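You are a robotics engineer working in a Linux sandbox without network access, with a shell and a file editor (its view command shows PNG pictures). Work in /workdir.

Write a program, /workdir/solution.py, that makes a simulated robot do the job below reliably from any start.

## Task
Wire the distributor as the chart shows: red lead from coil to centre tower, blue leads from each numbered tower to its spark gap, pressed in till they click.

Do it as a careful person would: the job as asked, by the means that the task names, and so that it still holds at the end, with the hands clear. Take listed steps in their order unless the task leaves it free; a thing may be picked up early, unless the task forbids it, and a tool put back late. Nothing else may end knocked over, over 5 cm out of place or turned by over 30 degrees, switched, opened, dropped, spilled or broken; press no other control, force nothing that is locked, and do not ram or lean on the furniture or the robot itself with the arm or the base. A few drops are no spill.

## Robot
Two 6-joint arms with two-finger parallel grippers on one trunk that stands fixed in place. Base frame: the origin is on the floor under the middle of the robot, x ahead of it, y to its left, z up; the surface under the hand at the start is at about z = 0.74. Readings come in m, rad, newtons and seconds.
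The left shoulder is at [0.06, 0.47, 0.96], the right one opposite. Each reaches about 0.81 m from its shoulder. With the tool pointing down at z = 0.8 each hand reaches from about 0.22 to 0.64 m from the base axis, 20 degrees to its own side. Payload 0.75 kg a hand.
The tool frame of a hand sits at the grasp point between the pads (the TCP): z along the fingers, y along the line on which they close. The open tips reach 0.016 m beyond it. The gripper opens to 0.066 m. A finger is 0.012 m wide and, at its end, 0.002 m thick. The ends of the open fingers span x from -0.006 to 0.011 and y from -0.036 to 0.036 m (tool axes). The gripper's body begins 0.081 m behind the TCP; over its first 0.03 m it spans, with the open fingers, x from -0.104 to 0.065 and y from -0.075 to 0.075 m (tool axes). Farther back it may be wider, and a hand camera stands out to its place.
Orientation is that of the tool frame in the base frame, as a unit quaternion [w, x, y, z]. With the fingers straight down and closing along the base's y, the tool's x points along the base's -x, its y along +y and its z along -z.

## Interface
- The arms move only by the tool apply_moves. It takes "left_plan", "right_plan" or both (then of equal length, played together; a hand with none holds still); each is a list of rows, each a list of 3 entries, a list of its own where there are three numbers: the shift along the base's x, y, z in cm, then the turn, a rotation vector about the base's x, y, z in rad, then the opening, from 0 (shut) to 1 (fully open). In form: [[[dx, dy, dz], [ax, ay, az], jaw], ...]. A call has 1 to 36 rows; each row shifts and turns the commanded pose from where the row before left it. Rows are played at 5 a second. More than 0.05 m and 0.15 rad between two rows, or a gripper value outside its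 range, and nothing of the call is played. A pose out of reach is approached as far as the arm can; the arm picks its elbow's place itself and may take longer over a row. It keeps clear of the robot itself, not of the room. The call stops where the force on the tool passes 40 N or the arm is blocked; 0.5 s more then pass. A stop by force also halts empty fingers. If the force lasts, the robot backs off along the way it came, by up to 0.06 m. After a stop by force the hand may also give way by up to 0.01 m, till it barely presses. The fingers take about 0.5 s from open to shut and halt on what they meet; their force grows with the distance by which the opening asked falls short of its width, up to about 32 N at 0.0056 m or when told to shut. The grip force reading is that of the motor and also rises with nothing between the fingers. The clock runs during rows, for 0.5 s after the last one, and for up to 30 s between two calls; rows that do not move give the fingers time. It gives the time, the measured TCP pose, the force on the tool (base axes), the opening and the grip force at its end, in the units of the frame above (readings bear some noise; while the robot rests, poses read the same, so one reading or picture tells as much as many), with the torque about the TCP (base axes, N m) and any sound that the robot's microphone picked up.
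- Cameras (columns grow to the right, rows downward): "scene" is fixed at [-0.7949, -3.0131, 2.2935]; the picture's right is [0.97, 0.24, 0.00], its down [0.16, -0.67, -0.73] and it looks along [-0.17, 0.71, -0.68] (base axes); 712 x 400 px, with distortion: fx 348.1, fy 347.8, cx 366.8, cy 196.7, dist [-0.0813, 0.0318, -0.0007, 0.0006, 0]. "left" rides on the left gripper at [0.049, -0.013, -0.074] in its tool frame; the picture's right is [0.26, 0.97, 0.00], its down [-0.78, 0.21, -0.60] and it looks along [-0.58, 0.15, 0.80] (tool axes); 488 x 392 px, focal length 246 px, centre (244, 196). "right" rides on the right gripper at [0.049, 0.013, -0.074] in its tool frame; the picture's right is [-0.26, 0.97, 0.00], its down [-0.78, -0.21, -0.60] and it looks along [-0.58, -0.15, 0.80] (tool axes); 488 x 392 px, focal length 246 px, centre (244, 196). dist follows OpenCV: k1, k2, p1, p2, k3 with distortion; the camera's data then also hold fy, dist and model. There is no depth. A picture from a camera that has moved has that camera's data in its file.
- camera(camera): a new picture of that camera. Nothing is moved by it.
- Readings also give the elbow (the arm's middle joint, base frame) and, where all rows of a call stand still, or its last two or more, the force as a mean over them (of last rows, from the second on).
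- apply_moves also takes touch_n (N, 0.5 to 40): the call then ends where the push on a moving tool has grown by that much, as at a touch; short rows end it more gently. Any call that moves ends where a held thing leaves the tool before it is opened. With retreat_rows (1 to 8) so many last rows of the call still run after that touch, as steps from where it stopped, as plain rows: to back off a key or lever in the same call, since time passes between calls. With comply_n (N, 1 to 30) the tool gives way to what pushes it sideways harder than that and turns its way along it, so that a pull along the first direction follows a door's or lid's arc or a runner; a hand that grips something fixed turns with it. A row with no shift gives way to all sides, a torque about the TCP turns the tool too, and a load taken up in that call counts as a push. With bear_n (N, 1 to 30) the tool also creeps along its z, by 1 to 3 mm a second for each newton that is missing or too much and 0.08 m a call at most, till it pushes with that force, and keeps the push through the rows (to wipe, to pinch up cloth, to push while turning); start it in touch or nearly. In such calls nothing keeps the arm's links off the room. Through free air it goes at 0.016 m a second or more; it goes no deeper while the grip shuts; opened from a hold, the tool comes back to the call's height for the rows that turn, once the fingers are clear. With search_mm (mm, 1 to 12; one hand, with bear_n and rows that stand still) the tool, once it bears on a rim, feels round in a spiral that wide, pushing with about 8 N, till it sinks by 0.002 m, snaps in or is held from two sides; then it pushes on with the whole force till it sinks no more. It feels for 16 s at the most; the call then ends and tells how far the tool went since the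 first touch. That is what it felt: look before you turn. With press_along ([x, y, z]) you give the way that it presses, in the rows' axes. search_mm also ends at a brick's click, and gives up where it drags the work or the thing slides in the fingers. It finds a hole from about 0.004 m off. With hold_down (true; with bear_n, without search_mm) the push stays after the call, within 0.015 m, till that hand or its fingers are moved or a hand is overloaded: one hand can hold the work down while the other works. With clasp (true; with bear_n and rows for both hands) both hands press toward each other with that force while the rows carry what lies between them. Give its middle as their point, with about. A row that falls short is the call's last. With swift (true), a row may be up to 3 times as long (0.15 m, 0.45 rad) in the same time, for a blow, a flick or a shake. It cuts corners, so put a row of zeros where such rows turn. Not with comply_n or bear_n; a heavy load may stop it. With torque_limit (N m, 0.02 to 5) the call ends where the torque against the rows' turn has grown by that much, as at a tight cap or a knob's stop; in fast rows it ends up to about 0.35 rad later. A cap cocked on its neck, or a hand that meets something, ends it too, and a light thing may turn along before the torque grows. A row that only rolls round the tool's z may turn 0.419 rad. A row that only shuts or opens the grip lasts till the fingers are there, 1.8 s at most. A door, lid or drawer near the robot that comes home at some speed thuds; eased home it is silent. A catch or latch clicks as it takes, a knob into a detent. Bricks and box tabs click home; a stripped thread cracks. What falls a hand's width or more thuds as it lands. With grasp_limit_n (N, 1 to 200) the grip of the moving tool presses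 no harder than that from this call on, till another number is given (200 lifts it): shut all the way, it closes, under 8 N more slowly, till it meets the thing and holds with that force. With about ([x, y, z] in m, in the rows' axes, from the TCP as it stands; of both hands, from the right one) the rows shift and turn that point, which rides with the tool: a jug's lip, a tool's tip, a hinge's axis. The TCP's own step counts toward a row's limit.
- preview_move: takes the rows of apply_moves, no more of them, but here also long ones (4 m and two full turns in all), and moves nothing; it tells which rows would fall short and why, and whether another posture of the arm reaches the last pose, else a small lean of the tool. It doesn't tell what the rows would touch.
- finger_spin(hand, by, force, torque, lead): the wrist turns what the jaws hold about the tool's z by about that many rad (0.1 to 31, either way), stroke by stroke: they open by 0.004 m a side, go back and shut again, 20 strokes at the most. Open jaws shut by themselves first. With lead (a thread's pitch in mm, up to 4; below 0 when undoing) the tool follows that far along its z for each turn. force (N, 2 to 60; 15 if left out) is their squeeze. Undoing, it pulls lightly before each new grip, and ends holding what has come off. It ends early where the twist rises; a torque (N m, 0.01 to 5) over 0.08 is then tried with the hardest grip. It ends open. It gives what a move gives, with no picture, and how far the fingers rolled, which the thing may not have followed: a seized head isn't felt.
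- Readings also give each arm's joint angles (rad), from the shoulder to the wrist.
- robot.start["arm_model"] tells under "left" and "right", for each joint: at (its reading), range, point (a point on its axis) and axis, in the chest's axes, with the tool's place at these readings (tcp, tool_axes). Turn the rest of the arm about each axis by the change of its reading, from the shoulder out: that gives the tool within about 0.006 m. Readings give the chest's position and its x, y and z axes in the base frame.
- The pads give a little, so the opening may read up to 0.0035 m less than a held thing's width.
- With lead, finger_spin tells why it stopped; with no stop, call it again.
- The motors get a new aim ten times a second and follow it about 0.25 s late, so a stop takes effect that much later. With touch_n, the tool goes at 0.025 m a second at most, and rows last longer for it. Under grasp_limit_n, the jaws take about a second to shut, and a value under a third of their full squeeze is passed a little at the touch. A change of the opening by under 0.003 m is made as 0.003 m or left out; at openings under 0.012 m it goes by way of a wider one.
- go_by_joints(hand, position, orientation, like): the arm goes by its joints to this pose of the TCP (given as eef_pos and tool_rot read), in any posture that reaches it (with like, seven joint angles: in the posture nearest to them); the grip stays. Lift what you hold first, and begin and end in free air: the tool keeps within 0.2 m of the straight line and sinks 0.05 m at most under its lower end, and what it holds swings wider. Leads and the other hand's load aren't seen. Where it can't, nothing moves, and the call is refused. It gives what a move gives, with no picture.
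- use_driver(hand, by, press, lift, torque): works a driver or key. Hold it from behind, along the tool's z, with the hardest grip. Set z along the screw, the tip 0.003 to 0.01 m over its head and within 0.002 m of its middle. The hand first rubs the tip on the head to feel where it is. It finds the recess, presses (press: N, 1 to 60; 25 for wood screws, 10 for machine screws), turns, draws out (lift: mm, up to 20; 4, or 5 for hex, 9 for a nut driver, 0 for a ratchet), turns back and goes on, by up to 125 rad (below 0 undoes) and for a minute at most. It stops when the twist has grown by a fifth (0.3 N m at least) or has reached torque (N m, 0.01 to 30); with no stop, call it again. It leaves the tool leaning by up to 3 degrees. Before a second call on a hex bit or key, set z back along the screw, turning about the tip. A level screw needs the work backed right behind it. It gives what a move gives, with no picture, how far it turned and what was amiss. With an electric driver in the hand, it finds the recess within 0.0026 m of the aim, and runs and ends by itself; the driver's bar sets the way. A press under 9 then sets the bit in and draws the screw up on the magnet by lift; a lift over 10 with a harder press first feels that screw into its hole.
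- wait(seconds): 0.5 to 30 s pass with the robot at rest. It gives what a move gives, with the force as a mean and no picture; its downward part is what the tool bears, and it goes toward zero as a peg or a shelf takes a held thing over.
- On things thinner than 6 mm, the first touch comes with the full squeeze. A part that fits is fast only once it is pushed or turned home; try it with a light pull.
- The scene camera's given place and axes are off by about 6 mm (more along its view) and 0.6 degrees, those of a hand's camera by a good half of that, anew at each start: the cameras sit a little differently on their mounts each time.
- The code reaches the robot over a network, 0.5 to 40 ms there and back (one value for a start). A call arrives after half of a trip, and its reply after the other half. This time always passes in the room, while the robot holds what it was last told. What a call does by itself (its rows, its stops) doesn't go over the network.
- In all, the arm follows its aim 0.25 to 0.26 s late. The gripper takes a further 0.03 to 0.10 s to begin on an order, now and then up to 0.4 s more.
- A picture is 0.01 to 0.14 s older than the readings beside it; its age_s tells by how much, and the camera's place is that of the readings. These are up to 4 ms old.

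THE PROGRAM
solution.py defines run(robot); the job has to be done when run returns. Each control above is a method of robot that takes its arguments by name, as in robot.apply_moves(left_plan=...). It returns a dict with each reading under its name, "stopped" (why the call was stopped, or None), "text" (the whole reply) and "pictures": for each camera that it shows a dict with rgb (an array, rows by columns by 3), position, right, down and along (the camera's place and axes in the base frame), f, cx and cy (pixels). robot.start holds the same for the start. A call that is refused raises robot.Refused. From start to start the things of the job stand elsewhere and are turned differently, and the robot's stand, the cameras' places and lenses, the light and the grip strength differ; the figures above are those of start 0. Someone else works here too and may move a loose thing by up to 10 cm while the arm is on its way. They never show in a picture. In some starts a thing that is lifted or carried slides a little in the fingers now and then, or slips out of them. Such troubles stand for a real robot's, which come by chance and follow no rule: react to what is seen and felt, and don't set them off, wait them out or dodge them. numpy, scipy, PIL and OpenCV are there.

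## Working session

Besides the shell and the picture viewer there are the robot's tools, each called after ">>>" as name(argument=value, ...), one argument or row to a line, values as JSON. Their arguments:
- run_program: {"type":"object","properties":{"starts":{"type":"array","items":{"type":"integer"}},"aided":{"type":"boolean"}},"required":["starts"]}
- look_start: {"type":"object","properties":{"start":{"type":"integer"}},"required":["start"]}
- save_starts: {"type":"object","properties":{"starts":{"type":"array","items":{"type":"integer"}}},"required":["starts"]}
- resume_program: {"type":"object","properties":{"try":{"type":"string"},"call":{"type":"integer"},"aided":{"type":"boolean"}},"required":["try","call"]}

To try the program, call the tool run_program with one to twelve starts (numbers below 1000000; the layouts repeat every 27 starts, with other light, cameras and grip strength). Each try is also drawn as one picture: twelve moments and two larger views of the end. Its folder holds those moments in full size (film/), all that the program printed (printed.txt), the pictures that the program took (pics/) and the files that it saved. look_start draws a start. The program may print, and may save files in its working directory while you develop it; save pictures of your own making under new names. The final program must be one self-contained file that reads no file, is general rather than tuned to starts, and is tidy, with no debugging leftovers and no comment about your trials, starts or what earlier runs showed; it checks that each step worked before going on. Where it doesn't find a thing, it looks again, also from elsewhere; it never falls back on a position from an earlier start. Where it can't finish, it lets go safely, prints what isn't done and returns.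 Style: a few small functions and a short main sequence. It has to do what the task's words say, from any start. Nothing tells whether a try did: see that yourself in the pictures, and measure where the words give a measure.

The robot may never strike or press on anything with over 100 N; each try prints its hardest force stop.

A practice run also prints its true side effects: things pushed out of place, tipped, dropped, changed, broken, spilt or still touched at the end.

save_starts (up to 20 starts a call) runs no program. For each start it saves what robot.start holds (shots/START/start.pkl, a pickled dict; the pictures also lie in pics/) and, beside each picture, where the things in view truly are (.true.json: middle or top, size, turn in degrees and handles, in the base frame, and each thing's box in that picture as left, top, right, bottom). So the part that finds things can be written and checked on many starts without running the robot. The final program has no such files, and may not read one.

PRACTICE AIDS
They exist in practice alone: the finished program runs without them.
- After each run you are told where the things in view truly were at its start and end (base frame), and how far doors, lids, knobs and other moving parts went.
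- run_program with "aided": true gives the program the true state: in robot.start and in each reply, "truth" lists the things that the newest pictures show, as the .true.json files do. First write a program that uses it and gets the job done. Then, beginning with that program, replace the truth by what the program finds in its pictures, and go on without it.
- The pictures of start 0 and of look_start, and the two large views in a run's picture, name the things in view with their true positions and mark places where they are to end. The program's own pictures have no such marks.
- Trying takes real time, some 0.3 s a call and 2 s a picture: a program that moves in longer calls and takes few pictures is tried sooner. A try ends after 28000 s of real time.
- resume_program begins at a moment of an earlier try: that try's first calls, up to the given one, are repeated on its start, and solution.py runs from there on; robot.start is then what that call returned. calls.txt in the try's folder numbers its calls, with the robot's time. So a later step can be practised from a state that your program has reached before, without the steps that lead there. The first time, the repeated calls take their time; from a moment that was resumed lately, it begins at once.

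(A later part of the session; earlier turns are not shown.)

```bash
cd /workdir && cat src/i_main.py
```

```text
# ---------------------------------------------------------------- one lead

def usual_costs(bench, arm):
    """How awkward a lead without kinks is to plug in, for each side on which its free boot may hang; 0 is for unknown."""
    costs = {side: plan(bench, arm, usual_grip(), usual_free_boot(usual_grip(), bench.lead.colour, side))[0] for side in (1, -1)}
    return {**costs, 0: max(costs.values())}


def choose_boot(bench, arm, boots):
    """The lying boot that suits the lead best, how its lead lies and the slant of the grip. A steep grip only serves to move a lead."""
    lies, costs = how_they_lie(boots), usual_costs(bench, arm)
    tilts = {0: 9, -20 * DEG: 10, **{tilt: cost for (_, tilt), (cost, _) in onward_costs(bench, [arm], bench.lead.sockets[0]).items()}}
    choices = []
    for boot in boots:
        _, side, bend, untidy, crossed = lies[boot]
        cost = (min(costs[side] - min(costs.values()), 4) + 8 * ramp(-side * bend, 3 * DEG, 9 * DEG) + 0.5 * untidy + 6 * boot.clutter
                + 7 * (crossed and bench.lead is LEADS[2])
                + 4 * (1 - boot.agree) + 8 * boot.tip[0] + 10 * abs(boot.tip[1] - bench.board.origin[1]) - 20 * draped(bench, boot)
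                + 4 * bench.failures("boot", boot.tip, 0.025) ** 2 + sum(5 * (np.linalg.norm(boot.tip - tip) < near) for tip in bench.awkward for near in (0.025, 0.09))
                + 30 * (arm is bench.left and boot.colour == "blue" and boot.tip[1] < bench.board.origin[1]))
        choices += [(cost + extra, table_grip(boot, tilt), boot, lies[boot], tilt) for tilt, extra in tilts.items()]
    note([(b.colour, b.at(.027)[:2], round(bearing(b.axis) / DEG), b.clutter, int(lies[b].side), round(lies[b].bend / DEG), lies[b].untidy) for b in boots])
    return bench.easiest(arm, choices, 0.004, 0, 0.028)[2:]


def clear_board(bench, arm, colour):
    """Moves a lead that has fallen on the board to the table."""
    heading, middle = bench.heading(arm, 50), bench.board.world(np.array([-0.03, 0.05 * arm.side, 0.05]))
    boot = find_loose(bench, arm, middle, 0.22, colour, heading)
    if boot:
        take_loose(bench, boot, loose_grip(bench, boot, {(arm, tilt): (0, heading) for tilt in TILTS}))
        arm.go(*bench.nearly(arm, np.r_[arm.pose()[0][:2], 1.02], arm.pose()[1]), 1, 0.03)
        put_down(bench, arm)


def fetch(bench, arm, lead):
    """Takes a lead by one of its boots; what lies in the way is moved first."""
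    bench.use(arm)
    due = sum(name not in bench.plugged for other in LEADS if other[:2] == lead[:2] for name in other.sockets)
    tidied = bool(bench.failed)
    for x in (0.22, 0.22, 0.36, 0.22, 0.22):
        bench.lying = boots_on_table(bench, arm, x)
        boots = [boot for boot in bench.lying if boot.colour == lead.colour]
        on_top = [other for other in bench.lying for boot in boots if boot.tangled and not tidied
                  and other.colour == "blue" and np.linalg.norm(other.at(0.14) - boot.at(0.027)) < 0.13]
        if len(boots) < due - 1 and bench.dropped:
            bench.dropped = False
            clear_board(bench, arm, lead.colour)
        elif boots:
            boot, lie, tilt = choose_boot(bench, arm, list(set(on_top)) or boots)
            note('chosen', boot.colour, boot.at(.027), round(tilt / DEG))
            bench.choice, bench.side, others = ("boot", boot.tip), lie.side, bench.lying
            if pinned(bench, arm, boot):
                unpin(bench, arm, max(boot, lie.fellow or boot, key=lambda one: one.tip[1] * arm.side))
                continue
            bench.lying = [other for other in others if other not in (boot, lie.fellow)]
            pick_up(bench, arm, boot, tilt, others)
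            lift_lead(bench, arm, boot)
            if tilt > 0 and not on_top:
                return
            put_down(bench, arm)
            tidied = True
    bench.dropped = True
    raise Trouble(f"no {lead.colour} lead can be taken")


def settled(bench, boot, entry):
    """Where a hanging boot ends when the other is carried into its socket: its pin slides little on what it meets squarely."""
    def blocked(tips, depth=0.0):
        return np.all([(bench.clearances(tips + step) <= 0) | (tips[:, 2] + step[2] < TABLE)
                       for step in depth * np.array([EX, -EX, EY, -EY, EZ])], axis=0)

    height = 0.034 + entry.rise
    tips = np.array([*[boot.tip + lift * EZ for lift in np.arange(0, height + 0.004, 0.004)],
                     *[way_back(boot.tip + height * EZ, entry, distance) for distance in np.arange(0, 0.11, 0.005)],
                     *[way_back(boot.tip + lift * EZ, entry, 0.11) for lift in np.arange(height, 0.32, 0.004)]])
    tips = tips[np.flatnonzero(blocked(tips, 0.008)).max(initial=0):]
    tip = tips[blocked(tips).argmin()]
    for axis in bench.board.axes.T[:2]:
        slide = np.linspace(tip, tip + 0.5 * axis * ((boot.tip - tip) @ axis), 10)
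        tip = tip if blocked(slide).any() else slide[-1]
    spin = turn(np.cross(boot.axis, (boot.tip - tip) * [1, 1, 0]) / 0.22)
    return Boot(tip, spin @ boot.axis, boot.colour, boot.tail @ spin.T)


def hanging_cost(bench, boot, entry, other):
    """How badly a free boot would hang: against the board, among the cables, or so that the lead must twist."""
    top, rest = bench.board.socket(entry.socket), settled(bench, boot, entry)
    leg, lift = np.array([rest.at(s) for s in (0.02, 0.04, 0.07, 0.11, 0.15)]), rest.tip[2] - boot.tip[2]
    pinch = max(ramp(np.hypot(*(boot.at(0.04) - bench.board.socket(name))[:2]), 0.04, 0.02) for name in (entry.socket, *bench.plugged))
    twist = wrap(bearing(boot.at(0.054) - top) - bearing(bench.board.socket(other) - top))
    lies_down = ramp(lift, 0.04, 0.07)
    cramped = ramp(bench.room(leg[:3] + 0.04 * lies_down * EZ, 0.004), 0.012 + 0.04 * lies_down, -0.008)
    return (2 * min(lift / 0.04, 1.5) ** 2 + 6 * cramped + 0.6 * twist ** 2 + 10 * pinch + 6 * ramp(rest.at(0.03)[0], 0.3, 0.25)
            + 3 * sum(bench.snag(leg - distance * level(entry.way), 0.008) for distance in (0, 0.03, 0.06)))


def plan(bench, arm, held, free):
    """The first socket and heading after which the free boot is best taken and plugged in, and where it will hang."""
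    before, plans, most = bench.plugged, [], np.clip((held.tip - free.tip) @ held.axis - 0.083, 0, 0.1)
    for first, second in (bench.lead.sockets, bench.lead.sockets[::-1]):
        choices = []
        for entry, rise in product(entries(bench, arm, held, first), (most, 0) if most > 0.03 else (most,)):
            entry = entry._replace(rise=rise)
            boot = carried(free, *upright_pose(held, bench.board.socket(first) - PIN * EZ, entry.heading))
            cost = entry.cost + hanging_cost(bench, boot, entry, second) + 12 * first.startswith("tower") + 3 * first.startswith("centre")
            choices.append((cost + 4 * (rise < most), entry, settled(bench, boot, entry)))
        bench.plugged = before + (first,)
        onward = onward_costs(bench, bench.arms, second)
        for cost, entry, boot in sorted(choices)[:12]:
            if not plans or cost < min(plans)[0]:
                plans.append((cost + loose_grip(bench, boot, onward, 10).cost, entry, boot))
        bench.plugged = before
    return min(plans)


def first_end(bench, arm):
    """Plugs in the held boot; a lead that hangs awkwardly is laid down again, to be taken otherwise or for a later gap."""
    free = free_boot(bench, arm) or usual_free_boot(arm.held, bench.lead.colour, bench.side or arm.side)
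    bench.side = np.sign(free.at(0.15)[1])
    cost, entry, bench.expected = plan(bench, arm, arm.held, free)
    note('plan', entry.socket, round(entry.heading / DEG), 'cost', cost, (bench.board.local(bench.expected.at(0.027)) / MM).round(), bench.expected.axis.round(2))
    crossed_legs = bench.lead.colour == "blue" and (arm.held.at(0.027) - free.at(0.027)) @ arm.held.axis < 0.06
    picky = bench.rejections <= (bench.lead in LEADS[2:4]) + crossed_legs
    if (cost > 22 and bench.rejections < 4
            or picky and (crossed_legs or cost > 7 and cost > min(usual_costs(bench, arm).values()) + 6)):
        bench.rejections += 1
        put_down(bench, arm)
        bench.awkward.append(bench.choice[1])
        raise Trouble("the lead hangs awkwardly from this boot")
    bench.patience = max(cost, 6) + 8
    plug(bench, arm, entry)


def blackness(view, boot):
    return sample(colour_maps(view), view.project(boot.at(np.arange(0.03, 0.043, 0.002)[:, None]))[None])[0, :, 0].mean()


def filled(bench, arm, name):
    """Looks from three sides whether a boot stands in a socket."""
    boot, signs = Boot(bench.board.socket(name) - 0.011 * EZ, EZ), []
    bench.use(arm)
    for degrees in (15, 50, 85):
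        if bench.aim_at(arm, boot.at(0.03), bench.heading(arm, degrees), 38 * DEG, 0.21):
            view, agree = bench.close_look(arm), 0
            with suppress(Trouble):
                agree = refind(view, boot, 0.006, lambda fit: np.r_[(fit.tip - boot.tip) / [0.002, 0.002, 0.006], (fit.axis - EZ) / 0.1], 0.3).agree
            signs.append(blackness(view, boot) * ramp(agree, 0.15, 0.55))
            note('filled', name, blackness(view, boot), agree)
    return sum(signs) > 0.4 * len(signs)


def resume(bench, arm, name):
    """Looks whether a mishap has left the boot standing in its socket, and if so presses it home."""
    if filled(bench, arm, name):
        boot = Boot(bench.board.socket(name) - 0.011 * EZ, EZ, bench.lead.colour)
        grip = loose_grip(bench, boot, onward_costs(bench, bench.arms, name))
        take_loose(bench, boot, grip)
        plug(bench, grip.arm, *entries(bench, grip.arm, grip.arm.held, name, [bearing(grip.toward)]))
    bench.doubtful = None


def find_free_end(bench, lead, onward):
    """Looks for the free boot of a lead that is half in: where it should hang, and then as far as its cable reaches."""
    if bench.expected:
        grip, middle = loose_grip(bench, bench.expected, onward), bench.expected.at(0.027)
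        heading = bearing(grip.toward + 0.3 * level(onward[grip.arm, TILT][1]))
        yield find_loose(bench, grip.arm, middle, 0.11, lead.colour, heading)
    own = getattr(bench, lead.hand)
    for arm, ahead, aside in ((own, -0.03, 0.08), (own, -0.1, -0.03), (bench.other(own), -0.03, 0.06), (own, 0.16, 0.06), (own, 0.03, 0.24)):
        middle = np.r_[bench.anchor()[:2] + [ahead, aside * arm.side], TABLE + 0.05]
        yield find_loose(bench, arm, middle, 0.22, lead.colour, bench.heading(arm, 50))


def better_place(bench, boot, onward):
    """The way round the lead's first socket to where its free boot would be easier to take, as places of the pin."""
    anchor, choices = bench.anchor(), []
    for swing in np.array([-120, -90, -60, -30, 30, 60, 90, 120]) * DEG:
        arc = np.array([anchor + 0.085 * level(bearing(boot.tip - anchor) + share * swing) for share in (1 / 3, 2 / 3, 1)])
        plumb = arc[-1] - np.outer(np.arange(0, anchor[2] - TABLE, 0.002), EZ)
        foot = plumb[bench.clearances(plumb) > 0].min(axis=0, initial=2)
        if foot[2] < TABLE + 0.03 and bench.clearances(arc + 0.004 * EZ).min() > 0:
            cost = loose_grip(bench, Boot(foot, EZ), onward, 10).cost + abs(swing) + 30 * bench.snag(arc + 0.06 * EZ, 0.01)
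            choices.append((cost, [*arc + 0.004 * EZ, foot]))
    if not choices:
        raise Trouble("there is no better place for the free boot")
    return min(choices, key=lambda choice: choice[0])[1]


def draw_out(bench, boot, onward):
    """Lifts a free boot that can't be got at by its cable, and stands it in a better place."""
    tips, along = better_place(bench, boot, onward), unit(boot.tail[-1] - boot.tail[-5])
    piece = Boot(boot.tip + boot.tail[-3] - GRIP_AT * along, along)
    grip = loose_grip(bench, piece, {(arm, TILT): (-5 * arm.side * np.sign(tips[-1] - boot.tip)[1], bench.heading(arm, 60)) for arm in bench.arms})
    arm, (point, axes) = grip.arm, grip_pose(piece, grip.toward, TILT, 0.004)
    note('draw', arm.name, grip.cost, round(bearing(grip.toward) / DEG), (bench.board.local(np.array([boot.tip, point, *tips])) / MM).round().tolist())
    bench.use(arm)
    bench.choice, arm.opening = (arm.name, grip.toward), 0.036
    bench.need_room(arm, point, axes, arm.opening)
    bench.travel(arm, *bench.nearly(arm, point - 0.06 * axes[:, 2], axes))
    arm.go(point, axes, 0.6, 0.004)
    arm.grip(0)
    note('cable', arm.width / MM)
    if not 0.002 < arm.width < 0.011:
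        raise Trouble("the fingers missed the cable")
    for tip in (np.r_[boot.tip[:2], tips[0][2]], *tips):
        arm.go(*bench.nearly(arm, point + tip - boot.tip, axes), 0.6, 0.015)
    bench.expected = Boot(tips[-1], EZ, boot.colour)
    arm.release(0.036)
    arm.go(*bench.nearly(arm, arm.pose()[0] - 0.06 * axes[:, 2], axes), 1, 0.03)


def second_end(bench, name):
    """Takes the free boot and plugs it in; where it is too hard to get at, it is only moved."""
    onward = onward_costs(bench, bench.arms, name)
    boot = next(filter(None, find_free_end(bench, bench.lead, onward)), None)
    if not boot:
        raise Trouble(f"the free boot for the {name} can't be found")
    grip, bench.expected = loose_grip(bench, boot, onward), boot
    if grip.cost > bench.patience and len(boot.tail) and boot.colour == "blue":
        bench.patience += 10
        return draw_out(bench, boot, onward)
    bench.patience -= 3
    take_loose(bench, boot, grip)
    plug(bench, grip.arm, min(entries(bench, grip.arm, grip.arm.held, name)))


def put_back(bench, arm):
    """Takes a boot that is still held back to where it hung, or lays its lead on the table, unless it stands in its socket."""
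    point, axes = arm.pose()
    stands = bench.doubtful and np.linalg.norm(arm.place(arm.held.at(PIN)) - bench.board.socket(bench.doubtful[1])) < 0.009
    if not arm.has_boot():
        bench.dropped = True
    elif not stands and np.linalg.norm(point - arm.taken_at[0]) > 0.015:
        arm.go(*bench.nearly(arm, point + 0.035 * EZ, axes), 0.5, 1)
        put_down(bench, arm) if bench.anchor() is None else bench.travel(arm, *arm.taken_at)


def get_clear(bench, arm, veer):
    """Draws the open hand back along its fingers till it can leave the board on the level, and then away."""
    def room_from(start):
        return min(0.004, *[bench.room(*arm.balls(way_back(start, entry, d), axes, arm.opening)) for d in np.arange(0, 0.09, 0.015)])

    point, axes = arm.pose()
    heading = bearing(axes[:, 2] - axes[:, 0])
    entry = Entry(0, None, heading, heading - veer * arm.side)
    if bench.room(*arm.balls(point, axes, arm.opening)) < 0.06:
        arm.go(*bench.nearly(arm, max((point - back * axes[:, 2] for back in (0.015, 0.04, 0.07, 0.1)), key=room_from), axes), 0.7, 1)
    if any(np.linalg.norm(arm.pose()[0] - boot.tip) < 0.2 for boot in bench.seated()):
        withdraw(bench, arm, entry, 0.08)


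def back_out(bench, arm):
    """After a mishap: puts back what is held, frees the hand and parks both arms."""
    bench.failed.append(bench.choice)
    bench.choice = None, None
    with suppress(Trouble):
        bench.dismiss_watcher()
    with suppress(Trouble):
        arm.relax()
        if arm.held is not None:
            put_back(bench, arm)
    for veer in (0, 0.8, -0.8):
        with suppress(Trouble):
            arm.release(max(arm.opening, 0.026))
            get_clear(bench, arm, veer)
            bench.park(arm)
            return bench.park(bench.other(arm))


def wire(bench, lead):
    """Plugs in both ends of a lead, starting again from what is found after each mishap."""
    bench.begin(lead)
    arm = getattr(bench, lead.hand)
    while empty := [name for name in lead.sockets if name not in bench.plugged]:
        if len(bench.failed) >= TRIES:
            raise Trouble(f"the lead from the {lead.sockets[0]} to the {lead.sockets[1]} won't go in")
        try:
            mark(bench, lead)
            if bench.doubtful:
                resume(bench, *bench.doubtful)
            elif len(empty) == 2:
                fetch(bench, arm, lead)
                first_end(bench, arm)
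            else:
                second_end(bench, *empty)
            if bench.anchor() is None:
                bench.park(bench.busy)
        except Trouble as trouble:
            oops(trouble)
            back_out(bench, bench.busy)


def inspect(bench, arm):
    """Looks the board over, and strikes off the sockets whose boot has come out again."""
    bench.use(arm)
    views = [bench.close_look(arm) for degrees in (35, 75)
             if bench.aim_at(arm, bench.board.world(np.array([-0.01, 0, 0.16])), bench.heading(arm, degrees), 40 * DEG, 0.36)]
    note('inspect', [[round(blackness(view, boot), 1) for boot in bench.seated()] for view in views])
    bench.plugged = tuple(name for name, boot in zip(bench.plugged, bench.seated())
                          if any(blackness(view, boot) > 0.3 for view in views) or any(filled(bench, hand, name) for hand in bench.arms))
    bench.park(arm)


def run(robot):
    bench = Bench(robot)
    try:
        bench.survey()
        for _ in range(2):
            if len(bench.plugged) < len(SOCKETS):
                for lead in LEADS:
                    wire(bench, lead)
                for arm in bench.arms:
                    inspect(bench, arm)
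    except Trouble as trouble:
        print(f"Stopped: {trouble}")
    empty = [name for name in SOCKETS if name not in bench.plugged]
    print(f"Not wired: {', '.join(empty)}" if empty else "All five leads are in.")
```

```bash
cd /workdir && cat src/a_head.py src/e_arm.py
```

```text
"""Wires the distributor test board: coil to centre tower, and each numbered tower to its spark gap.

The arms' readings are too coarse for a 7 mm hole, so every fine move is measured in the picture of the
hand that makes it: outline models of the board and of a boot are fitted to the picture's edges.
Lengths are in metres unless a table says mm.
"""
import re
from collections import namedtuple
from contextlib import contextmanager, suppress
from functools import cached_property, lru_cache
from itertools import combinations, product

import cv2
import numpy as np
from scipy.optimize import least_squares
from scipy.spatial.distance import cdist
from scipy.spatial.transform import Rotation

MM = 0.001
DEG = np.pi / 180
TABLE = 0.74
EX, EY, EZ = np.eye(3)


class Trouble(Exception):
    """A step did not work."""


# ---------------------------------------------------------------- geometry

def turn(vector):
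    return cv2.Rodrigues(np.asarray(vector, float))[0]


def turn_of(matrix):
    return Rotation.from_matrix(matrix).as_rotvec()


def unit(v):
    return v / np.linalg.norm(v, axis=-1, keepdims=True)


def level(angle):
    return np.array([np.cos(angle), np.sin(angle), 0.0])


def bearing(v):
    return np.arctan2(v[1], v[0])


def wrap(angle):
    return (angle + np.pi) % (2 * np.pi) - np.pi


def tool_axes(heading, pitch):
    """Fingers straight down at pitch 0; they point along the heading as the pitch grows."""
    return turn(EZ * heading) @ turn(-EY * pitch) @ np.diag([-1.0, 1.0, -1.0])


def fan(axis, about, step, count):
    """A direction, turned about another by so many steps either way."""
    return [turn(unit(about) * step * k) @ axis for k in range(-count, count + 1)]


def grid(centre, *steps):
    """Points around a centre; each further argument is a step vector and how many steps to go either way."""
    points = centre[None]
    for vector, count in steps:
        points = (points[:, None] + np.arange(-count, count + 1)[:, None] * vector).reshape(-1, 3)
    return points


# ---------------------------------------------------------------- the arms

UPPER_ARM, FOREARM, HAND = np.array([0.06, 0, 0.3]), 0.3, 0.2
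TIPS = np.array([0.01, 0, 0.015])
FOLDED = 0.12                                                     # any nearer, the wrist would meet the shoulder
JOINT_LOW = np.array([-3.0, -1.75, 0.36, -2.75, 0.14, -2.9])
JOINT_HIGH = np.array([3.0, 1.2, 3.0, 2.75, 2.15, 2.9])
SLACK = np.array([0.003, 0.0145, 0.0075, 0.005, 0.005, 0.004])    # how far friction lets a joint trail its aim
SAG = np.array([0, 0.021, 0.007, 0, 0, 0])                        # how far the weight takes it past its aim
STIFFNESS = np.array([300, 240, 260, 90, 90, 90])                 # N m per rad
FULL_OPENING = 0.066
# Balls that fill a finger and the rest of the left hand: x, y, z in the tool's frame and radius, in mm.
FINGER = np.array([(6, 1, 13, 2.5), (0, 1, 13, 2.5), (9, 3, 1, 3.5), (-2, 3, 1, 3.5), (13, 4.5, -13, 5), (-6, 4.5, -14, 5),
                   (16, 6, -25, 6.5), (-12, 6, -28, 6.5), (19, 7.5, -36, 8), (23, 9, -49, 10), (-20, 9, -50, 10),
                   (0, 9, -52, 10), (12, 10, -70, 12), (-12, 10, -70, 12)]) * MM
PALM = np.array([*[(x, y, -89, 13) for x in (-9, 9) for y in np.linspace(-64, 64, 8)],
                 *[(x, y, -83, 6) for x in (-16, 16) for y in (-71, 71)],
                 (0, 0, -120, 26), (0, 0, -160, 33), (0, 0, -200, 35), (54, -13, -79, 14), (33, -9, -88, 8),
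                 (-42, 0, -115, 18), (-80, 0, -112, 28), (3, 0, -14, 8), (0, 0, -36, 10), (0, 0, -60, 10)]) * MM


class Arm:
    """One arm, moved in joint space; q holds its joint angles, corrected by the calibration."""

    def __init__(self, robot, name):
        self.robot, self.name, self.side = robot, name, 1 if name == "left" else -1
        self.shoulder = np.array([0.06, 0.47 * self.side, 0.96])
        self.signs = np.array([-self.side, 1, 1, -self.side, 1, -self.side])
        self.errors = np.zeros(12)                                # joint zeros, camera's shift, camera's turn
        self.read(robot.start if f"{name}_width" in robot.start else robot.wait(seconds=0.5))
        self.slack, self.sag, self.correction = SLACK, SAG, np.zeros(3)
        self.aim, self.lag = self.reading - SAG, np.zeros(6)
        self.opening, self.snaps = self.width, 0
        self.mount = self.held = self.taken_at = None

    def read(self, reply):
        self.reply = reply
        self.reading = np.array(reply[f"{self.name}_joint angles"])[[0, 1, 3, 4, 5, 6]] * self.signs
        self.width, self.squeeze = reply[f"{self.name}_width"], reply[f"{self.name}_grip_force"]
        self.force = np.array(reply[f"{self.name}_contact_force"])
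        self.torque = np.array(reply[f"{self.name}_wrist_torque"])

    @property
    def q(self):
        return self.reading + self.errors[:6]

    def pose(self, q=None):
        q = self.q if q is None else q
        upper = turn(EZ * q[0]) @ turn(EY * q[1])
        fore = upper @ turn(EY * q[2])
        axes = fore @ turn(EZ * q[3]) @ turn(EY * q[4]) @ turn(EZ * q[5])
        return self.shoulder + upper @ UPPER_ARM + FOREARM * fore[:, 2] + HAND * axes[:, 2], axes

    def stretch(self, point, axes):
        return np.linalg.norm(point - HAND * axes[:, 2] - self.shoulder)

    def solve(self, point, axes):
        """The joint angles for a tool pose, or None. The wrist is always bent the same way, so it never flips."""
        wrist, span, upper = point - HAND * axes[:, 2] - self.shoulder, self.stretch(point, axes), np.linalg.norm(UPPER_ARM)
        if span > 0.602 or np.hypot(*wrist[:2]) < FOLDED:
            return None
        crook = np.arctan2(UPPER_ARM[0], UPPER_ARM[2])
        shoulder = np.arccos(wrist[2] / span) - np.arccos((upper ** 2 + span ** 2 - FOREARM ** 2) / (2 * upper * span)) - crook
        elbow = np.pi - np.arccos((upper ** 2 + FOREARM ** 2 - span ** 2) / (2 * upper * FOREARM)) + crook
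        m = (turn(EZ * bearing(wrist)) @ turn(EY * (shoulder + elbow))).T @ axes
        q = np.array([bearing(wrist), shoulder, elbow, np.arctan2(m[1, 2], m[0, 2]),
                      np.arccos(np.clip(m[2, 2], -1, 1)), np.arctan2(m[2, 1], -m[2, 0])])
        return q if (q > JOINT_LOW).all() and (q < JOINT_HIGH).all() else None

    def place(self, offset, q=None):
        """Where a point is that rides with the tool."""
        point, axes = self.pose(q)
        return point + axes @ offset

    def jacobian(self, offset, q=None, joints=6):
        """How a point that rides with the tool moves with each joint."""
        q = self.q if q is None else q
        return (np.array([self.place(offset, q + step) for step in 1e-5 * np.eye(6)[:joints]]) - self.place(offset, q)).T / 1e-5

    def path(self, start, goal, speed=1.0):
        """Joint angles on the way between two: the wrist turns evenly while the fingertips go straight."""
        first, last = self.place(TIPS, start), self.place(TIPS, goal)
        count = int(max(np.linalg.norm(last - first) / 0.014, np.abs(goal - start).max() / 0.05) / speed) + 1
        path, swing = [], min(abs(goal[3] - start[3]), 2.6)
        for share in (1 - np.cos(np.linspace(0, np.pi, count + 1)[1:])) / 2:
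            q = start + share * (goal - start)
            q[4] = max(q[4] * np.cos(swing / 2) / np.cos((share - 0.5) * swing), JOINT_LOW[4])
            for _ in range(3):
                slope = self.jacobian(TIPS, q, 3)
                miss = first + share * (last - first) - self.place(TIPS, q)
                miss += max(FOLDED - (self.place(-HAND * EZ, q) + miss - self.shoulder) @ level(q[0]), 0) * level(q[0])
                q[:3] += np.linalg.solve(slope.T @ slope + 0.002 * np.eye(3), slope.T @ miss)
            path.append(np.clip(q, JOINT_LOW, JOINT_HIGH))
        return path[:-1] + [goal]

    def rows(self, step):
        """Moves the joints' aims by a step; gives it as one row, or as several where it is too long for that."""
        for parts in range(1, 200):
            poses = [self.pose(self.aim + share * step) for share in np.linspace(0, 1, parts + 1)]
            moves = np.array([(100 * (p1 - p0), turn_of(r1 @ r0.T)) for (p0, r0), (p1, r1) in zip(poses, poses[1:])])
            if (np.linalg.norm(moves, axis=2) < [4.2, 0.13]).all():
                break
        self.aim = self.aim + step
        return [[*move, float(np.clip(self.opening / FULL_OPENING, 0, 1))] for move in moves.tolist()]

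    def command(self, steps, rest=1, **options):
        """Plays steps of the joints' aims, and counts the snaps that are heard meanwhile."""
        rows = [row for step in list(steps) + [np.zeros(6)] * rest for row in self.rows(step)]
        for first in range(0, len(rows), 36):
            self.read(self.robot.apply_moves(**{f"{self.name}_plan": rows[first:first + 36]}, **options))
            text = self.reply["text"]
            self.snaps += bool(re.search(r"^heard.*(snap|click)", text, re.M))
            short = any(float(m) > 0.004 or float(rad) > 0.02 for m, rad in re.findall(r"short by ([\d.]+) m and ([\d.]+) rad", text))
            if short or self.reply["stopped"] or "commanded pose is now" in text:
                self.aim, self.lag = self.reading - self.sag * short, np.minimum(self.sag, self.slack)
                raise Trouble(f"the {self.name} arm did not get through its move ({self.reply['stopped'] or 'fell short'})")

    def take_up(self, change):
        """The step of the aims that makes this change of the joints in spite of their slack."""
        slack = np.where(np.abs(change) > 2e-4, self.slack * np.sign(change) - self.lag, 0)
        self.lag = self.lag + slack
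        return change + slack

    def feel_slack(self):
        """Rocks the joints a little in free air to learn their slack and sag in this posture."""
        trails = []
        for way in np.array([[1, 1, -1, 1, 1, 1], [-1, -1, 1, -1, -1, -1]]):
            self.command([(self.reading - self.sag + way * (1.3 * SLACK + 0.004) - self.aim) / 3] * 3)
            trails.append(self.aim - self.reading)
        self.sag, self.lag = -(trails[0] + trails[1]) / 2, (trails[1] - trails[0]) / 2
        self.slack = np.clip(np.abs(self.lag), 0.4 * SLACK, 1.6 * SLACK)
        note('  slack', (self.slack * 1e3).round(), (self.sag * 1e3).round())

    def relax(self):
        """Takes the load off the hand without moving it."""
        self.lag = np.zeros(6)
        self.command([(self.reading - self.sag - self.aim) / 3] * 3)

    def follow(self, path):
        self.command([self.take_up(step) for step in np.diff([self.q, *path], axis=0)])

    def move(self, q, speed=1.0):
        self.follow(self.path(self.q, q, speed))

    def reset(self, point, axes):
        """Goes to a pose in free air from any posture, and so learns exactly where the joints are aimed."""
        q, (*xyz, w) = self.solve(point, axes), Rotation.from_matrix(axes).as_quat()
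        try:
            self.read(self.robot.go_by_joints(hand=self.name, position=point.tolist(), orientation=[w, *xyz],
                                              like=np.insert(q * self.signs, 2, 0).tolist()))
        except self.robot.Refused as refusal:
            raise Trouble(f"the {self.name} arm can't go to its rest: {refusal}")
        self.aim = q
        self.lag = np.clip(q + self.sag - self.reading, -self.slack, self.slack)

    def go(self, point, axes=None, speed=1.0, within=0.006):
        q = self.solve(point, self.pose()[1] if axes is None else axes)
        if q is None:
            raise Trouble(f"the {self.name} arm can't reach {point.round(2)}")
        for _ in range(3):
            self.move(q, speed)
            if np.linalg.norm(self.pose()[0] - point) < within:
                break
            if np.linalg.norm(self.force) > 16:
                raise Trouble(f"something is in the {self.name} hand's way")

    def shift(self, vector, offset=np.zeros(3)):
        """A small move of a point that rides with the tool, by the three big joints; one that overshoots has less slack."""
        change = np.r_[np.linalg.solve(self.jacobian(offset)[:, :3], vector), 0, 0, 0]
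        goal, reverses = self.q + change, self.lag * change < 0
        self.move(goal, 0.5)
        self.slack = np.clip(self.slack - 0.4 * reverses * np.sign(change) * (self.q - goal), 0.25 * SLACK, self.slack)
        self.lag = np.clip(self.lag, -self.slack, self.slack)

    def lean(self, spin, offset):
        """A small turn about a point that rides with the tool, as far as the wrist can make it without swinging round."""
        def misfit(q):
            return np.r_[10 * (self.place(offset, q) - self.place(offset)), turn_of(self.pose(q)[1] @ axes.T), 0.055 * (q - self.q)]

        axes, bounds = turn(spin) @ self.pose()[1], (np.minimum(JOINT_LOW, self.q - 0.001), np.maximum(JOINT_HIGH, self.q + 0.001))
        self.move(least_squares(misfit, self.q, bounds=bounds, max_nfev=20).x, 0.4)

    def lower(self, distance, offset):
        """Lets a point that rides with the tool down by the shoulder alone."""
        change = np.zeros(6)
        change[1] = -distance / self.jacobian(offset)[2, 1]
        step = self.take_up(change)
        step[[0, 2]] = -self.lag[[0, 2]]
        self.lag[[0, 2]] = 0
        self.command([step - change] + [change / 3] * 3)

    def grip(self, opening, **options):
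        self.opening = opening
        self.command([], rest=3, **options)

    def release(self, opening):
        self.held = None
        self.grip(opening)

    def has_boot(self):
        return 0.011 < self.width < 0.019

    def camera_pose(self, reading, errors):
        point, axes = self.pose(reading + errors[:6])
        return point + axes @ (self.mount[0] + errors[6:9]), axes @ turn(errors[9:]) @ self.mount[1]

    def look(self):
        view = View(self.robot.camera(camera=self.name)["pictures"][self.name])
        if self.mount is None:
            w, *xyz = self.reply[f"{self.name}_tool_rot"]
            axes = Rotation.from_quat([*xyz, w]).as_matrix()
            self.mount = axes.T @ (view.eye - self.reply[f"{self.name}_eef_pos"]), axes.T @ view.axes
        view.eye, view.axes = self.camera_pose(self.reading, self.errors)
        return view

    def seen_pose(self, view):
        """The tool's pose as it follows from a view whose camera pose has been corrected."""
        axes = view.axes @ (turn(self.errors[9:]) @ self.mount[1]).T
        return view.eye - axes @ (self.mount[0] + self.errors[6:9]), axes

    def watch_pose(self, point, heading, pitch, distance):
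        """A tool pose that shows a point just beyond the fingertips."""
        axes = tool_axes(heading, pitch)
        return point - axes @ (np.array([0.0485, -0.013 * self.side, -0.074])
                               + distance * unit(np.array([-0.3, 0.1 * self.side, 0.95]))), axes

    def balls(self, point, axes, opening):
        """The hand as balls: centres and radii."""
        fingers = FINGER + [0, opening / 2, 0, 0]
        balls = np.vstack([fingers, fingers * [1, -1, 1, 1], PALM * [1, self.side, 1, 1]])
        return point + balls[:, :3] @ axes.T, balls[:, 3]
```

```bash
cd /workdir && cat src/f_bench.py; cat dev/tail.py; cat dev/zh.py; cat dev/o.sh; cat dev/l.sh
```

```text
# ---------------------------------------------------------------- the bench

# Further things to keep clear of, as boxes in the board's frame: the vacuum can and the chart's place.
KEEP_OUT = np.array([[(24, -82, 50), (73, -30, 100)], [(150, -350, 0), (400, 350, 80)], [(185, -350, 0), (400, 350, 270)]]) * MM
TABLE_EDGES = 0.25, 0.6            # before the board's middle, and on either side of it
STAND = np.array([0.177, 0.84])    # x and z of the front edge of the plate that carries the arms

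Lead = namedtuple("Lead", "hand colour sockets")
LEADS = [Lead("left", "red", ("coil", "centre tower")),
         *[Lead("left" if n == 1 else "right", "blue", (f"gap {n}", f"tower {n}")) for n in (1, 2, 3, 4)]]

# How a cable rises from a boot: share of the way to the other socket, height over this one in mm, and stiffness.
LEGS = {"gap": [(0, 40, 1), (0, 85, 1), (-0.02, 130, 0.6), (-0.02, 175, 0.4), (0.04, 208, 0.35), (0.2, 222, 0.35), (0.45, 205, 0.35)],
        "tower": [(0, 40, 1), (0.03, 70, 1), (0.17, 100, 0.7), (0.36, 122, 0.4), (0.55, 142, 0.35)],
        "coil": [(0, 40, 1), (0.04, 85, 1), (0.15, 125, 0.5), (0.3, 165, 0.35), (0.5, 195, 0.35)]}
LEGS["centre"] = LEGS["coil"]


@lru_cache
def obstacles(plugged):
    """The board's round parts with the boots in these sockets, points on their cables and how stiff each point is."""
    parts, cables = [ROUND_PARTS / MM], [np.zeros((0, 4))]
    for name, other in [ends for lead in LEADS for ends in (lead.sockets, lead.sockets[::-1]) if ends[0] in plugged]:
        (x, y, z), (x1, y1, _) = SOCKETS[name], SOCKETS[other]
        parts += [(x, y, 0, z + 27, 8, 8), (x, y, 0, z + 42, 5, 5)]
        leg = np.array([(x + share * (x1 - x), y + share * (y1 - y), z + rise, stiff) for share, rise, stiff in LEGS[name.split()[0]]])
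        cables += [np.linspace(a, b, 2, endpoint=False) for a, b in zip(leg, leg[1:])] + [leg[-1]]
    cables = np.vstack(cables)
    return np.vstack(parts) * MM, cables[:, :3] * MM, cables[:, 3]


class Bench:
    """The arms, the board and the sockets that hold a boot."""

    def __init__(self, robot):
        self.arms = self.left, self.right = Arm(robot, "left"), Arm(robot, "right")
        self.board = self.chart = self.busy = self.watcher = None
        self.sightings, self.plugged = [], ()
        self.lying, self.awkward, self.dropped = [], [], False
        self.side = 0    # of the held boot's fellow: 1 is to the left, 0 unknown
        self.begin(LEADS[0])

    def begin(self, lead):
        self.lead, self.choice, self.failed = lead, (None, None), []
        self.expected = self.doubtful = None
        self.rejections, self.patience = 0, np.inf

    def other(self, arm):
        return self.left if arm is self.right else self.right

    def anchor(self):
        """Where the lead in hand is plugged in, while that is so at one end only; else None."""
        ends = [self.board.socket(name) for name in self.lead.sockets if name in self.plugged]
        return ends[0] if len(ends) == 1 else None

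    def seated(self):
        return [Boot(self.board.socket(name) - PIN * EZ, EZ) for name in self.plugged]

    def heading(self, arm, degrees):
        """A direction, counted from the board's x away from the arm's own side."""
        return self.board.yaw - degrees * DEG * arm.side

    def failures(self, kind, vector, within):
        """How often a choice like this has ended in a mishap."""
        return sum(np.linalg.norm(vector - other) < within for other_kind, other in self.failed if other_kind == kind)

    def clearances(self, centres, radii=0.0):
        """How far each ball is from the board, the boots in it and the chart."""
        p, parts = self.board.local(centres)[:, None], obstacles(self.plugged)[0]
        to_parts = np.maximum(np.hypot(p[..., 0] - parts[:, 0], p[..., 1] - parts[:, 1]) - (parts[:, 4] + parts[:, 5]) / 2, 0)
        to_parts = np.hypot(to_parts, np.maximum(p[..., 2] - parts[:, 3], 0))
        boxes = np.vstack([BOXES, KEEP_OUT])
        to_boxes = np.linalg.norm(np.maximum(np.maximum(boxes[:, 0] - p, p - boxes[:, 1]), 0), axis=2)
        return np.minimum(to_parts.min(axis=1), to_boxes.min(axis=1)) - radii

    def room(self, centres, radii):
        """How far some balls are from the board, the table and the robot's stand."""
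        to_stand = np.linalg.norm(np.maximum(centres[:, ::2] - STAND, 0), axis=1)
        return (np.minimum.reduce([self.clearances(centres), centres[:, 2] - TABLE + 0.008, to_stand]) - radii).min()

    def need_room(self, arm, point, axes, opening):
        if self.room(*arm.balls(point, axes, opening)) < -0.004:
            raise Trouble(f"there is no room for the {arm.name} hand")

    def snag(self, centres, radii):
        """How badly some balls run into the cables that are in, from 0 to 1."""
        _, points, stiffness = obstacles(self.plugged)
        gaps = (cdist(points, self.board.local(centres)) - radii).min(axis=1)
        return (0.8 * stiffness * ramp(gaps, 0.012, -0.015) + 0.2 * ramp(gaps, 0.06, 0) ** 2).max(initial=0)

    def strain(self, arm, point, axes, opening, room=0.003):
        """How awkward a tool pose is: 0 when it is easy, above 10 when it is out of the question."""
        q = arm.solve(point, axes)
        if q is None:
            return 100.0
        balls = arm.balls(point, axes, opening)
        return float(4 * ramp(arm.stretch(point, axes), 0.58, 0.602) + 3 * ramp(q[4], 0.35, 0.14) + 3 * ramp(abs(q[3]), 2.4, 2.75)
                     + 8 * max(0.0, 1 - self.room(*balls) / room) ** 2 + 8 * self.snag(*balls))

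    def easiest(self, arm, choices, room=0.003, swing=0.0, opening=None):
        """Of some (cost, pose, ...), the one with the least cost, strain and turning of the forearm."""
        def total(choice):
            q = arm.solve(*choice[1])
            if q is None:
                return np.inf
            return choice[0] + self.strain(arm, *choice[1], opening or max(arm.opening, arm.width), room) + swing * abs(q - arm.q)[3]

        return min(choices, key=total)

    def nearly(self, arm, point, axes, step=0.07):
        """A pose, leaned a little where that suits the wrist better."""
        return self.easiest(arm, [((abs(lean) + abs(veer)) / step, (point, turn(EZ * veer) @ turn(axes[:, 1] * lean) @ axes))
                                  for lean in np.arange(-3, 4) * step for veer in np.arange(-3, 4) * step], 0.002, 1.0)[1]

    def leeway(self, arm, q):
        """How far the hand and its boot are from the board and the cables, and a lead that is half in from being taut."""
        (centres, radii), slack = arm.balls(*arm.pose(q), arm.opening if arm.held is None else arm.width), 1
        if arm.held is not None:
            boot = [arm.place(arm.held.at(s), q) for s in (0, 0.02, 0.04)]
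            centres, radii = np.vstack([centres, boot]), np.r_[radii, 0, 0.008, 0.008]
            if self.anchor() is not None:
                slack = (0.2 if self.lead.colour == "red" else 0.26) - np.linalg.norm(boot[1] - self.anchor())
        return min(self.room(centres, radii), 0.015) - 0.03 * self.snag(centres, radii) + 0.3 * min(slack, 0)

    def travel(self, arm, point, axes, speed=1.5, within=0.02):
        """Goes to a pose by the shortest way that leaves enough leeway: straight, or lifted and drawn back at its ends."""
        ends = [arm.pose(), (point, axes)]
        goal = arm.solve(point, axes)
        if goal is None:
            raise Trouble(f"the {arm.name} arm can't reach {point.round(2)}")
        ways = []
        for lift, *backs in ((0,), (0, 0, 0), (0.03, 0, 0), (0, 0.05, 0.05), (0.02, 0.11), (0.04, 0.05, 0.05), (0.02, 0, 0.11),
                             (0.02, 0.11, 0.11), (0.08, 0.15), (0.1, 0.05, 0.05), (0.02, 0.18, 0.18), (0.1, 0.15, 0.15)):
            vias = [arm.solve(np.r_[p[:2], max(ends[0][0][2], point[2]) + lift] - back * level(bearing(a[:, 2] - a[:, 0])), a)
                    for (p, a), back in zip(ends, backs)]
            stops = [arm.q, *[via for via in vias if via is not None], goal]
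            path = [q for a, b in zip(stops, stops[1:]) for q in arm.path(a, b, speed)]
            tips = np.array([arm.place(TIPS, q) for q in path])
            wanted = np.minimum.reduce([np.full(len(path), 0.015)] + [
                self.leeway(arm, q) + 0.2 * np.linalg.norm(tips - arm.place(TIPS, q), axis=1) for q in (arm.q, goal)])
            ways.append((min([self.leeway(arm, q) for q in path] - wanted) - 0.0002 * len(ways), path))
            if ways[-1][0] > -0.004:
                break
        margin, path = max(ways, key=lambda way: way[0])
        if len(ways) > 1: note('  way', len(ways), margin / MM)
        arm.follow(path)
        if np.linalg.norm(arm.pose()[0] - point) > within:
            arm.go(point, axes, 0.6, within)

    def park_pose(self, arm):
        return np.array([0.26, 0.47 * arm.side, 1.04]), tool_axes(-0.3 * arm.side, 15 * DEG)

    def park(self, arm):
        self.travel(arm, *self.park_pose(arm))
        arm.opening = FULL_OPENING
        arm.reset(*self.park_pose(arm))

    def use(self, arm):
        """Makes this the arm that works, and gets the other out of its way."""
        if self.busy not in (None, arm):
            self.travel(self.busy, *self.park_pose(self.busy), 2)
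        self.busy = arm

    def dismiss_watcher(self):
        watcher, self.watcher = self.watcher, None
        if watcher:
            self.travel(watcher, *self.park_pose(watcher), 2)

    def calibrate(self, viewer, latest):
        """Adds a view, given in the board's frame, and fits the board's place, the joints' zeros and the cameras' mounts anew."""
        self.sightings.append((viewer, viewer.reading, latest))
        spread = np.tile(np.repeat([0.04, 0.002, 0.004], [6, 3, 3]), 2)

        def misfit(x):
            board, errors = Board(*x[:3]), {self.left: x[3:15], self.right: x[15:]}
            rows = []
            for arm, reading, view in self.sightings:
                eye, axes = arm.camera_pose(reading, errors[arm])
                rows += [(board.world(view.eye) - eye) / MM, turn_of(board.axes @ view.axes @ axes.T) / (0.2 * DEG)]
            return np.r_[np.concatenate(rows), x[3:] / spread, x[2] / 0.2]

        start = np.r_[self.board.origin[:2], self.board.yaw, self.left.errors, self.right.errors]
        x = least_squares(misfit, start, loss="soft_l1", f_scale=2, x_scale=0.01, max_nfev=15).x
        self.board, self.left.errors, self.right.errors = Board(*x[:3]), x[3:15], x[15:]

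    def find_board(self, arm):
        """Looks for the board without knowing where it is, from several places if need be."""
        for y, heading in ((0.16, -20), (0.05, -10), (0.28, -25), (0.05, -30), (0.14, -40)):
            y = arm.side * np.clip(y + (self.board.origin[1] * arm.side if self.board else 0), 0, 0.4)
            arm.go(np.array([0.26, y, 1.06]), tool_axes(heading * arm.side * DEG, 8 * DEG), 1.5, 0.03)
            view = arm.look()
            agree, eye, axes = search_board(view)
            if agree > 280:
                if self.board is None:
                    yaw = turn_of(view.axes @ axes.T)[2]
                    self.board = Board(*(view.eye - turn(EZ * yaw) @ eye)[:2], yaw)
                view.eye, view.axes = eye, axes
                return self.calibrate(arm, view)
        raise Trouble("the board is nowhere to be seen")

    def survey(self):
        """Finds the board and the chart, and calibrates each arm by looking at the board from several sides."""
        for arm in self.arms:
            arm.reset(*self.park_pose(arm))
            arm.feel_slack()
        for arm in self.arms:
            self.find_board(arm)
            for heading, pitch, distance in ((50, -10, 0.36), (35, 30, 0.31), (5, 50, 0.31), (45, 55, 0.30), (80, 45, 0.32)):
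                pose = arm.watch_pose(self.board.world(np.array([0, 0, 0.08])),
                                      self.heading(arm, heading), pitch * DEG, distance)
                if self.strain(arm, *pose, FULL_OPENING, 0.04) < 7:
                    self.travel(arm, *pose, 2)
                    view = arm.look()
                    _, pixels, normals = self.board.edges(view)
                    (du, dv), _ = view.best_shift(pixels, normals, 30)
                    view.axes = view.axes @ turn(np.array([dv, -du, 0]) / view.f)
                    if self.board.align(view, (8, 6, 5, 4, 3, 2, 2)) > 230:
                        view.eye, view.axes = self.board.local(view.eye), self.board.axes.T @ view.axes
                        self.calibrate(arm, view)
            self.park(arm)
        self.chart = self.board.world(find_chart([view for *_, view in self.sightings]))
        self.sightings.clear()

    def close_look(self, arm):
        """A view from near the board, with the camera's pose corrected by the board's edges: afresh, or as last time."""
        view = arm.look()
        points, pixels, normals = self.board.edges(view)
        eye, axes, view.agree, view.board, fits = view.eye, view.axes, 0, self.board, []
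        if len(points) > 30:
            (du, dv), _ = view.best_shift(pixels, normals, 12)
            distance = np.median((points - eye) @ axes[:, 2])
            for shift in (-axes @ np.array([du, dv, 0]) * distance / view.f, arm.correction):
                view.eye, view.axes = eye + shift, axes
                fits.append((self.board.align(view, (5, 4, 3, 2, 2), 0.002, 0.008), view.eye, view.axes))
            view.agree, view.eye, view.axes = max(fits, key=lambda fit: fit[0])
            arm.correction = view.eye - eye + distance * (view.axes - axes)[:, 2]
        return view

    def aim_at(self, arm, point, heading, pitch, distance):
        """Turns the open hand's camera to a point, from about this side; tells whether it could."""
        arm.opening = FULL_OPENING
        pose = self.easiest(arm, [((abs(veer) + abs(lean)) * 4, arm.watch_pose(point, heading + veer, pitch + lean, distance + back))
                                  for veer in np.arange(-4, 5) * 0.15 for lean in np.arange(-3, 3) * 0.15 for back in (0, 0.04)],
                            0.02, 0.3)[1]
        with suppress(Trouble):
            if self.strain(arm, *pose, FULL_OPENING, 0.02) < 7:
                self.travel(arm, *pose)
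                return True
        return False

# ---- development only
import pickle, sys, traceback
np.set_printoptions(precision=3, suppress=True, linewidth=220, floatmode='maxprec')
LOG = []; CALLS = [0]; TRUTH = [None]; VIEWS = []
def fmt(x):
    if isinstance(x, np.ndarray): return str(x.round(1 if np.abs(x).max(initial=0) > 1.5 else 3))
    if isinstance(x, (float, np.floating)): return f'{x:.2f}'
    if isinstance(x, (list, tuple)): return '(' + ' '.join(map(fmt, x)) + ')'
    return str(x)
OUT = open('notes.txt', 'w')
def note(*a):
    OUT.write(f'c{CALLS[0]} p{len(LOG) - 1} ' + ' '.join(map(fmt, a)) + '\n'); OUT.flush()
class Spy:
    def __init__(s, robot): s.robot = robot; s.start = robot.start; s.Refused = robot.Refused
    def __getattr__(s, k):
        def f(**kw):
            CALLS[0] += 1; r = getattr(s.robot, k)(**kw); TRUTH[0] = r.get('truth')
            extra = [l[:260] for l in r['text'].split('\n') if not l.startswith(('left_', 'right_', 'chest', 'time', 'head', 'stops so far')) and 'joints allow' not in l and l != 'heard: snap']
            if k == 'camera': s.last = r['pictures'][kw['camera']]
            elif extra or r['stopped']: note('!!', 'snap' in r['text'], [e.replace('out of reach, approached as far as the arm can', 'oor').replace('(the readings are from after the stop)', '') for e in extra])
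            return r
        return f
_look = Arm.look
def look(self):
    if len(LOG) > 480: raise RuntimeError('budget')
    v = _look(self); rgb = self.robot.last['rgb']
    LOG.append(dict(jpg=cv2.imencode('.jpg', rgb, [1, 97])[1], arm=self.name, tag=sys._getframe(1).f_code.co_name + '/' + sys._getframe(2).f_code.co_name, eye0=v.eye, axes0=v.axes, f=v.f,
                    reading=self.reading, errors=self.errors, mount=self.mount, truth=TRUTH[0], call=CALLS[0], width=self.width, fits=[], view=v.__dict__,
                    board=None if BENCH[0].board is None else (*BENCH[0].board.origin[:2], BENCH[0].board.yaw)))
    v.log = LOG[-1]
    for old in LOG[:-6]:
        if 'view' in old: d = old.pop('view'); old.update(eye=d['eye'], axes=d['axes'])
    return v
Arm.look = look
_fitted = Boot.fitted
def fitted(self, views, *a, **k):
    b = _fitted(self, views, *a, **k); views[0].log['fits'].append((b.tip, b.axis, b.agree)); return b
Boot.fitted = fitted
BENCH = [None]
_init = Bench.__init__
def init(self, robot): BENCH[0] = self; _init(self, robot)
Bench.__init__ = init
STATES = {}
TRIES = 12
def mark(bench, lead):
    arm = getattr(bench, lead.hand); note('=====', LEADS.index(lead), len(bench.plugged), arm.reply['time'])
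    keep = lambda o, skip: {k: v for k, v in o.__dict__.items() if k not in skip}; e = bench.expected
    STATES[CALLS[0]] = dict(lead=LEADS.index(lead), board=(*bench.board.origin[:2], bench.board.yaw), plugged=bench.plugged, expected=e and (e.tip, e.axis, e.colour),
        lying=[(b.tip, b.axis, b.colour) for b in bench.lying], arms={n: pickle.loads(pickle.dumps(keep(getattr(bench, n), ('robot', 'reply', 'held')))) for n in ('left', 'right')})
    pickle.dump(STATES, open('states.pkl', 'wb'))
def oops(trouble):
    tb = traceback.extract_tb(sys.exc_info()[2]); note('OOPS', str(trouble)[:60], '/'.join(f.name for f in tb[1:])); A = BENCH[0].busy; note('  at', (BENCH[0].board.local(A.pose()[0]) / MM).round(), A.pose()[1][:, 2], A.q.round(2), A.force, A.torque)
    bench = BENCH[0]; arm = bench.busy; other = bench.left if arm is bench.right else bench.right
    if np.linalg.norm(other.pose()[0] - bench.park_pose(other)[0]) < .05 and np.linalg.norm(arm.pose()[0] - bench.board.origin) < .3:
        with suppress(Trouble):
            bench.aim_at(other, bench.board.world(np.array([-.02, 0, .15])), bench.heading(other, 65), 45 * DEG, .45); observe(other); bench.travel(other, *bench.park_pose(other), 2)
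def observe(arm): arm.look(); note('observed')
def resumed(robot):
    import base64
    st = pickle.loads(base64.b64decode(RESUME)); bench = Bench(robot); bench.board = Board(*st['board']); bench.plugged = st['plugged']; bench.lying = [Boot(*b) for b in st['lying']]
    bench.expected = st['expected'] and Boot(*st['expected'])
    for n, d in st['arms'].items(): getattr(bench, n).__dict__.update(d)
    bench.busy = getattr(bench, LEADS[st['lead']].hand)
    for lead in LEADS[st['lead']:st['lead'] + COUNT]: wire(bench, lead)
    print(bench.plugged)
_run = resumed if 'RESUME' in globals() else run
def run(robot):
    try: _run(Spy(robot))
    except Exception: note('EXC', repr(sys.exc_info()[1])[:150], [f.name for f in traceback.extract_tb(sys.exc_info()[2])][2:], traceback.extract_tb(sys.exc_info()[2])[-1].lineno); print(repr(sys.exc_info()[1])[:150])
    for old in LOG:
        if 'view' in old: d = old.pop('view'); old.update(eye=d['eye'], axes=d['axes'])
    pickle.dump(LOG, open('log.pkl', 'wb'))
import pickle,sys,numpy as np,glob
# z history of seated boots: zh.py RUN [start]
for d in sorted(glob.glob(f'../runs/{sys.argv[1]}_start{sys.argv[2] if len(sys.argv)>2 else "*"}')):
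    try: log=pickle.load(open(d+'/log.pkl','rb'))
    except: continue
    bx,by,_=log[-1]['board']; S={'C':(50,115,898),'M':(50,10,901),'T1':(74,34,895),'T2':(26,34,895),'T3':(74,-14,895),'T4':(26,-14,895),'G1':(-62,25,831),'G2':(-62,-28,831),'G3':(-62,-81,831),'G4':(-62,-134,831)}
    print('##',d[8:],end=' ')
    for n,(x,y,z) in S.items():
        last=None; out=[]
        for i,l in enumerate(log):
            for t in l['truth'] or []:
                c=np.array(t['centre'])*1000-[bx*1000+x,by*1000+y,z]
                if 'boot' in t['name'] and np.hypot(*c[:2])<8 and abs(c[2])<14:
                    if last is None and c[2]<1.2: last=0
                    elif last is not None and abs(c[2]-last)>1.3: last=c[2]; out.append(f'p{i}:{last:.1f}')
        if out: print(n,*out[:10],end='; ')
    print()
#!/bin/bash
# o.sh RUN : mishaps per start
for d in $(ls -d /workdir/runs/$1_* | sort -V); do echo "${d##*start}: $(grep -E "OOPS|EXC|pop|hooked|=====" $d/notes.txt | awk '/=====/{k=$4; next} {$1=""; print "L" k $0}' | sed 's/the lead hangs awkwardly.*/awk/; s/second_end/2nd/; s/first_end/1st/; s/did not get through its move (stopped in row [0-9]*/stop/; s/.move.follow.command//; s/.follow.command//; s/OOPS the //; s/OOPS //; s/ hooked 0.*/ hk/' | cut -c1-${W:-80} | tr '\n' ';')"; done
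#!/bin/bash
# l.sh RUN START LEAD : compact story from a lead on
awk -v k="===== $3 " 'index($0,k){f=1} f' /workdir/runs/$1_start$2/notes.txt | grep -E "${P:- free | plan | take |OOPS|draw|cable|chosen|EXC}" | cut -d' ' -f2- | sed 's/  */ /g; s/\[ /[/g; s/ \]/]/g; s/\. / /g; s/\.\]/]/g; s/\b0\.\([0-9]\)/.\1/g; s/ cost / $/; s/ ((.*//; s/the lead hangs awkwardly.*/awk/; s/second_end/2nd/; s/first_end/1st/; s/take_and_plug.//; s/did not get through its move (stopped in row [0-9]*/stop/; s/.move.follow.command//; s/.follow.command//; s/OOPS the/!!/; s/OOPS/!!/; s/chosen blue/ch/' | cut -c1-${W:-110} | head -${N:-40} | tr '\n' ';'; echo
```

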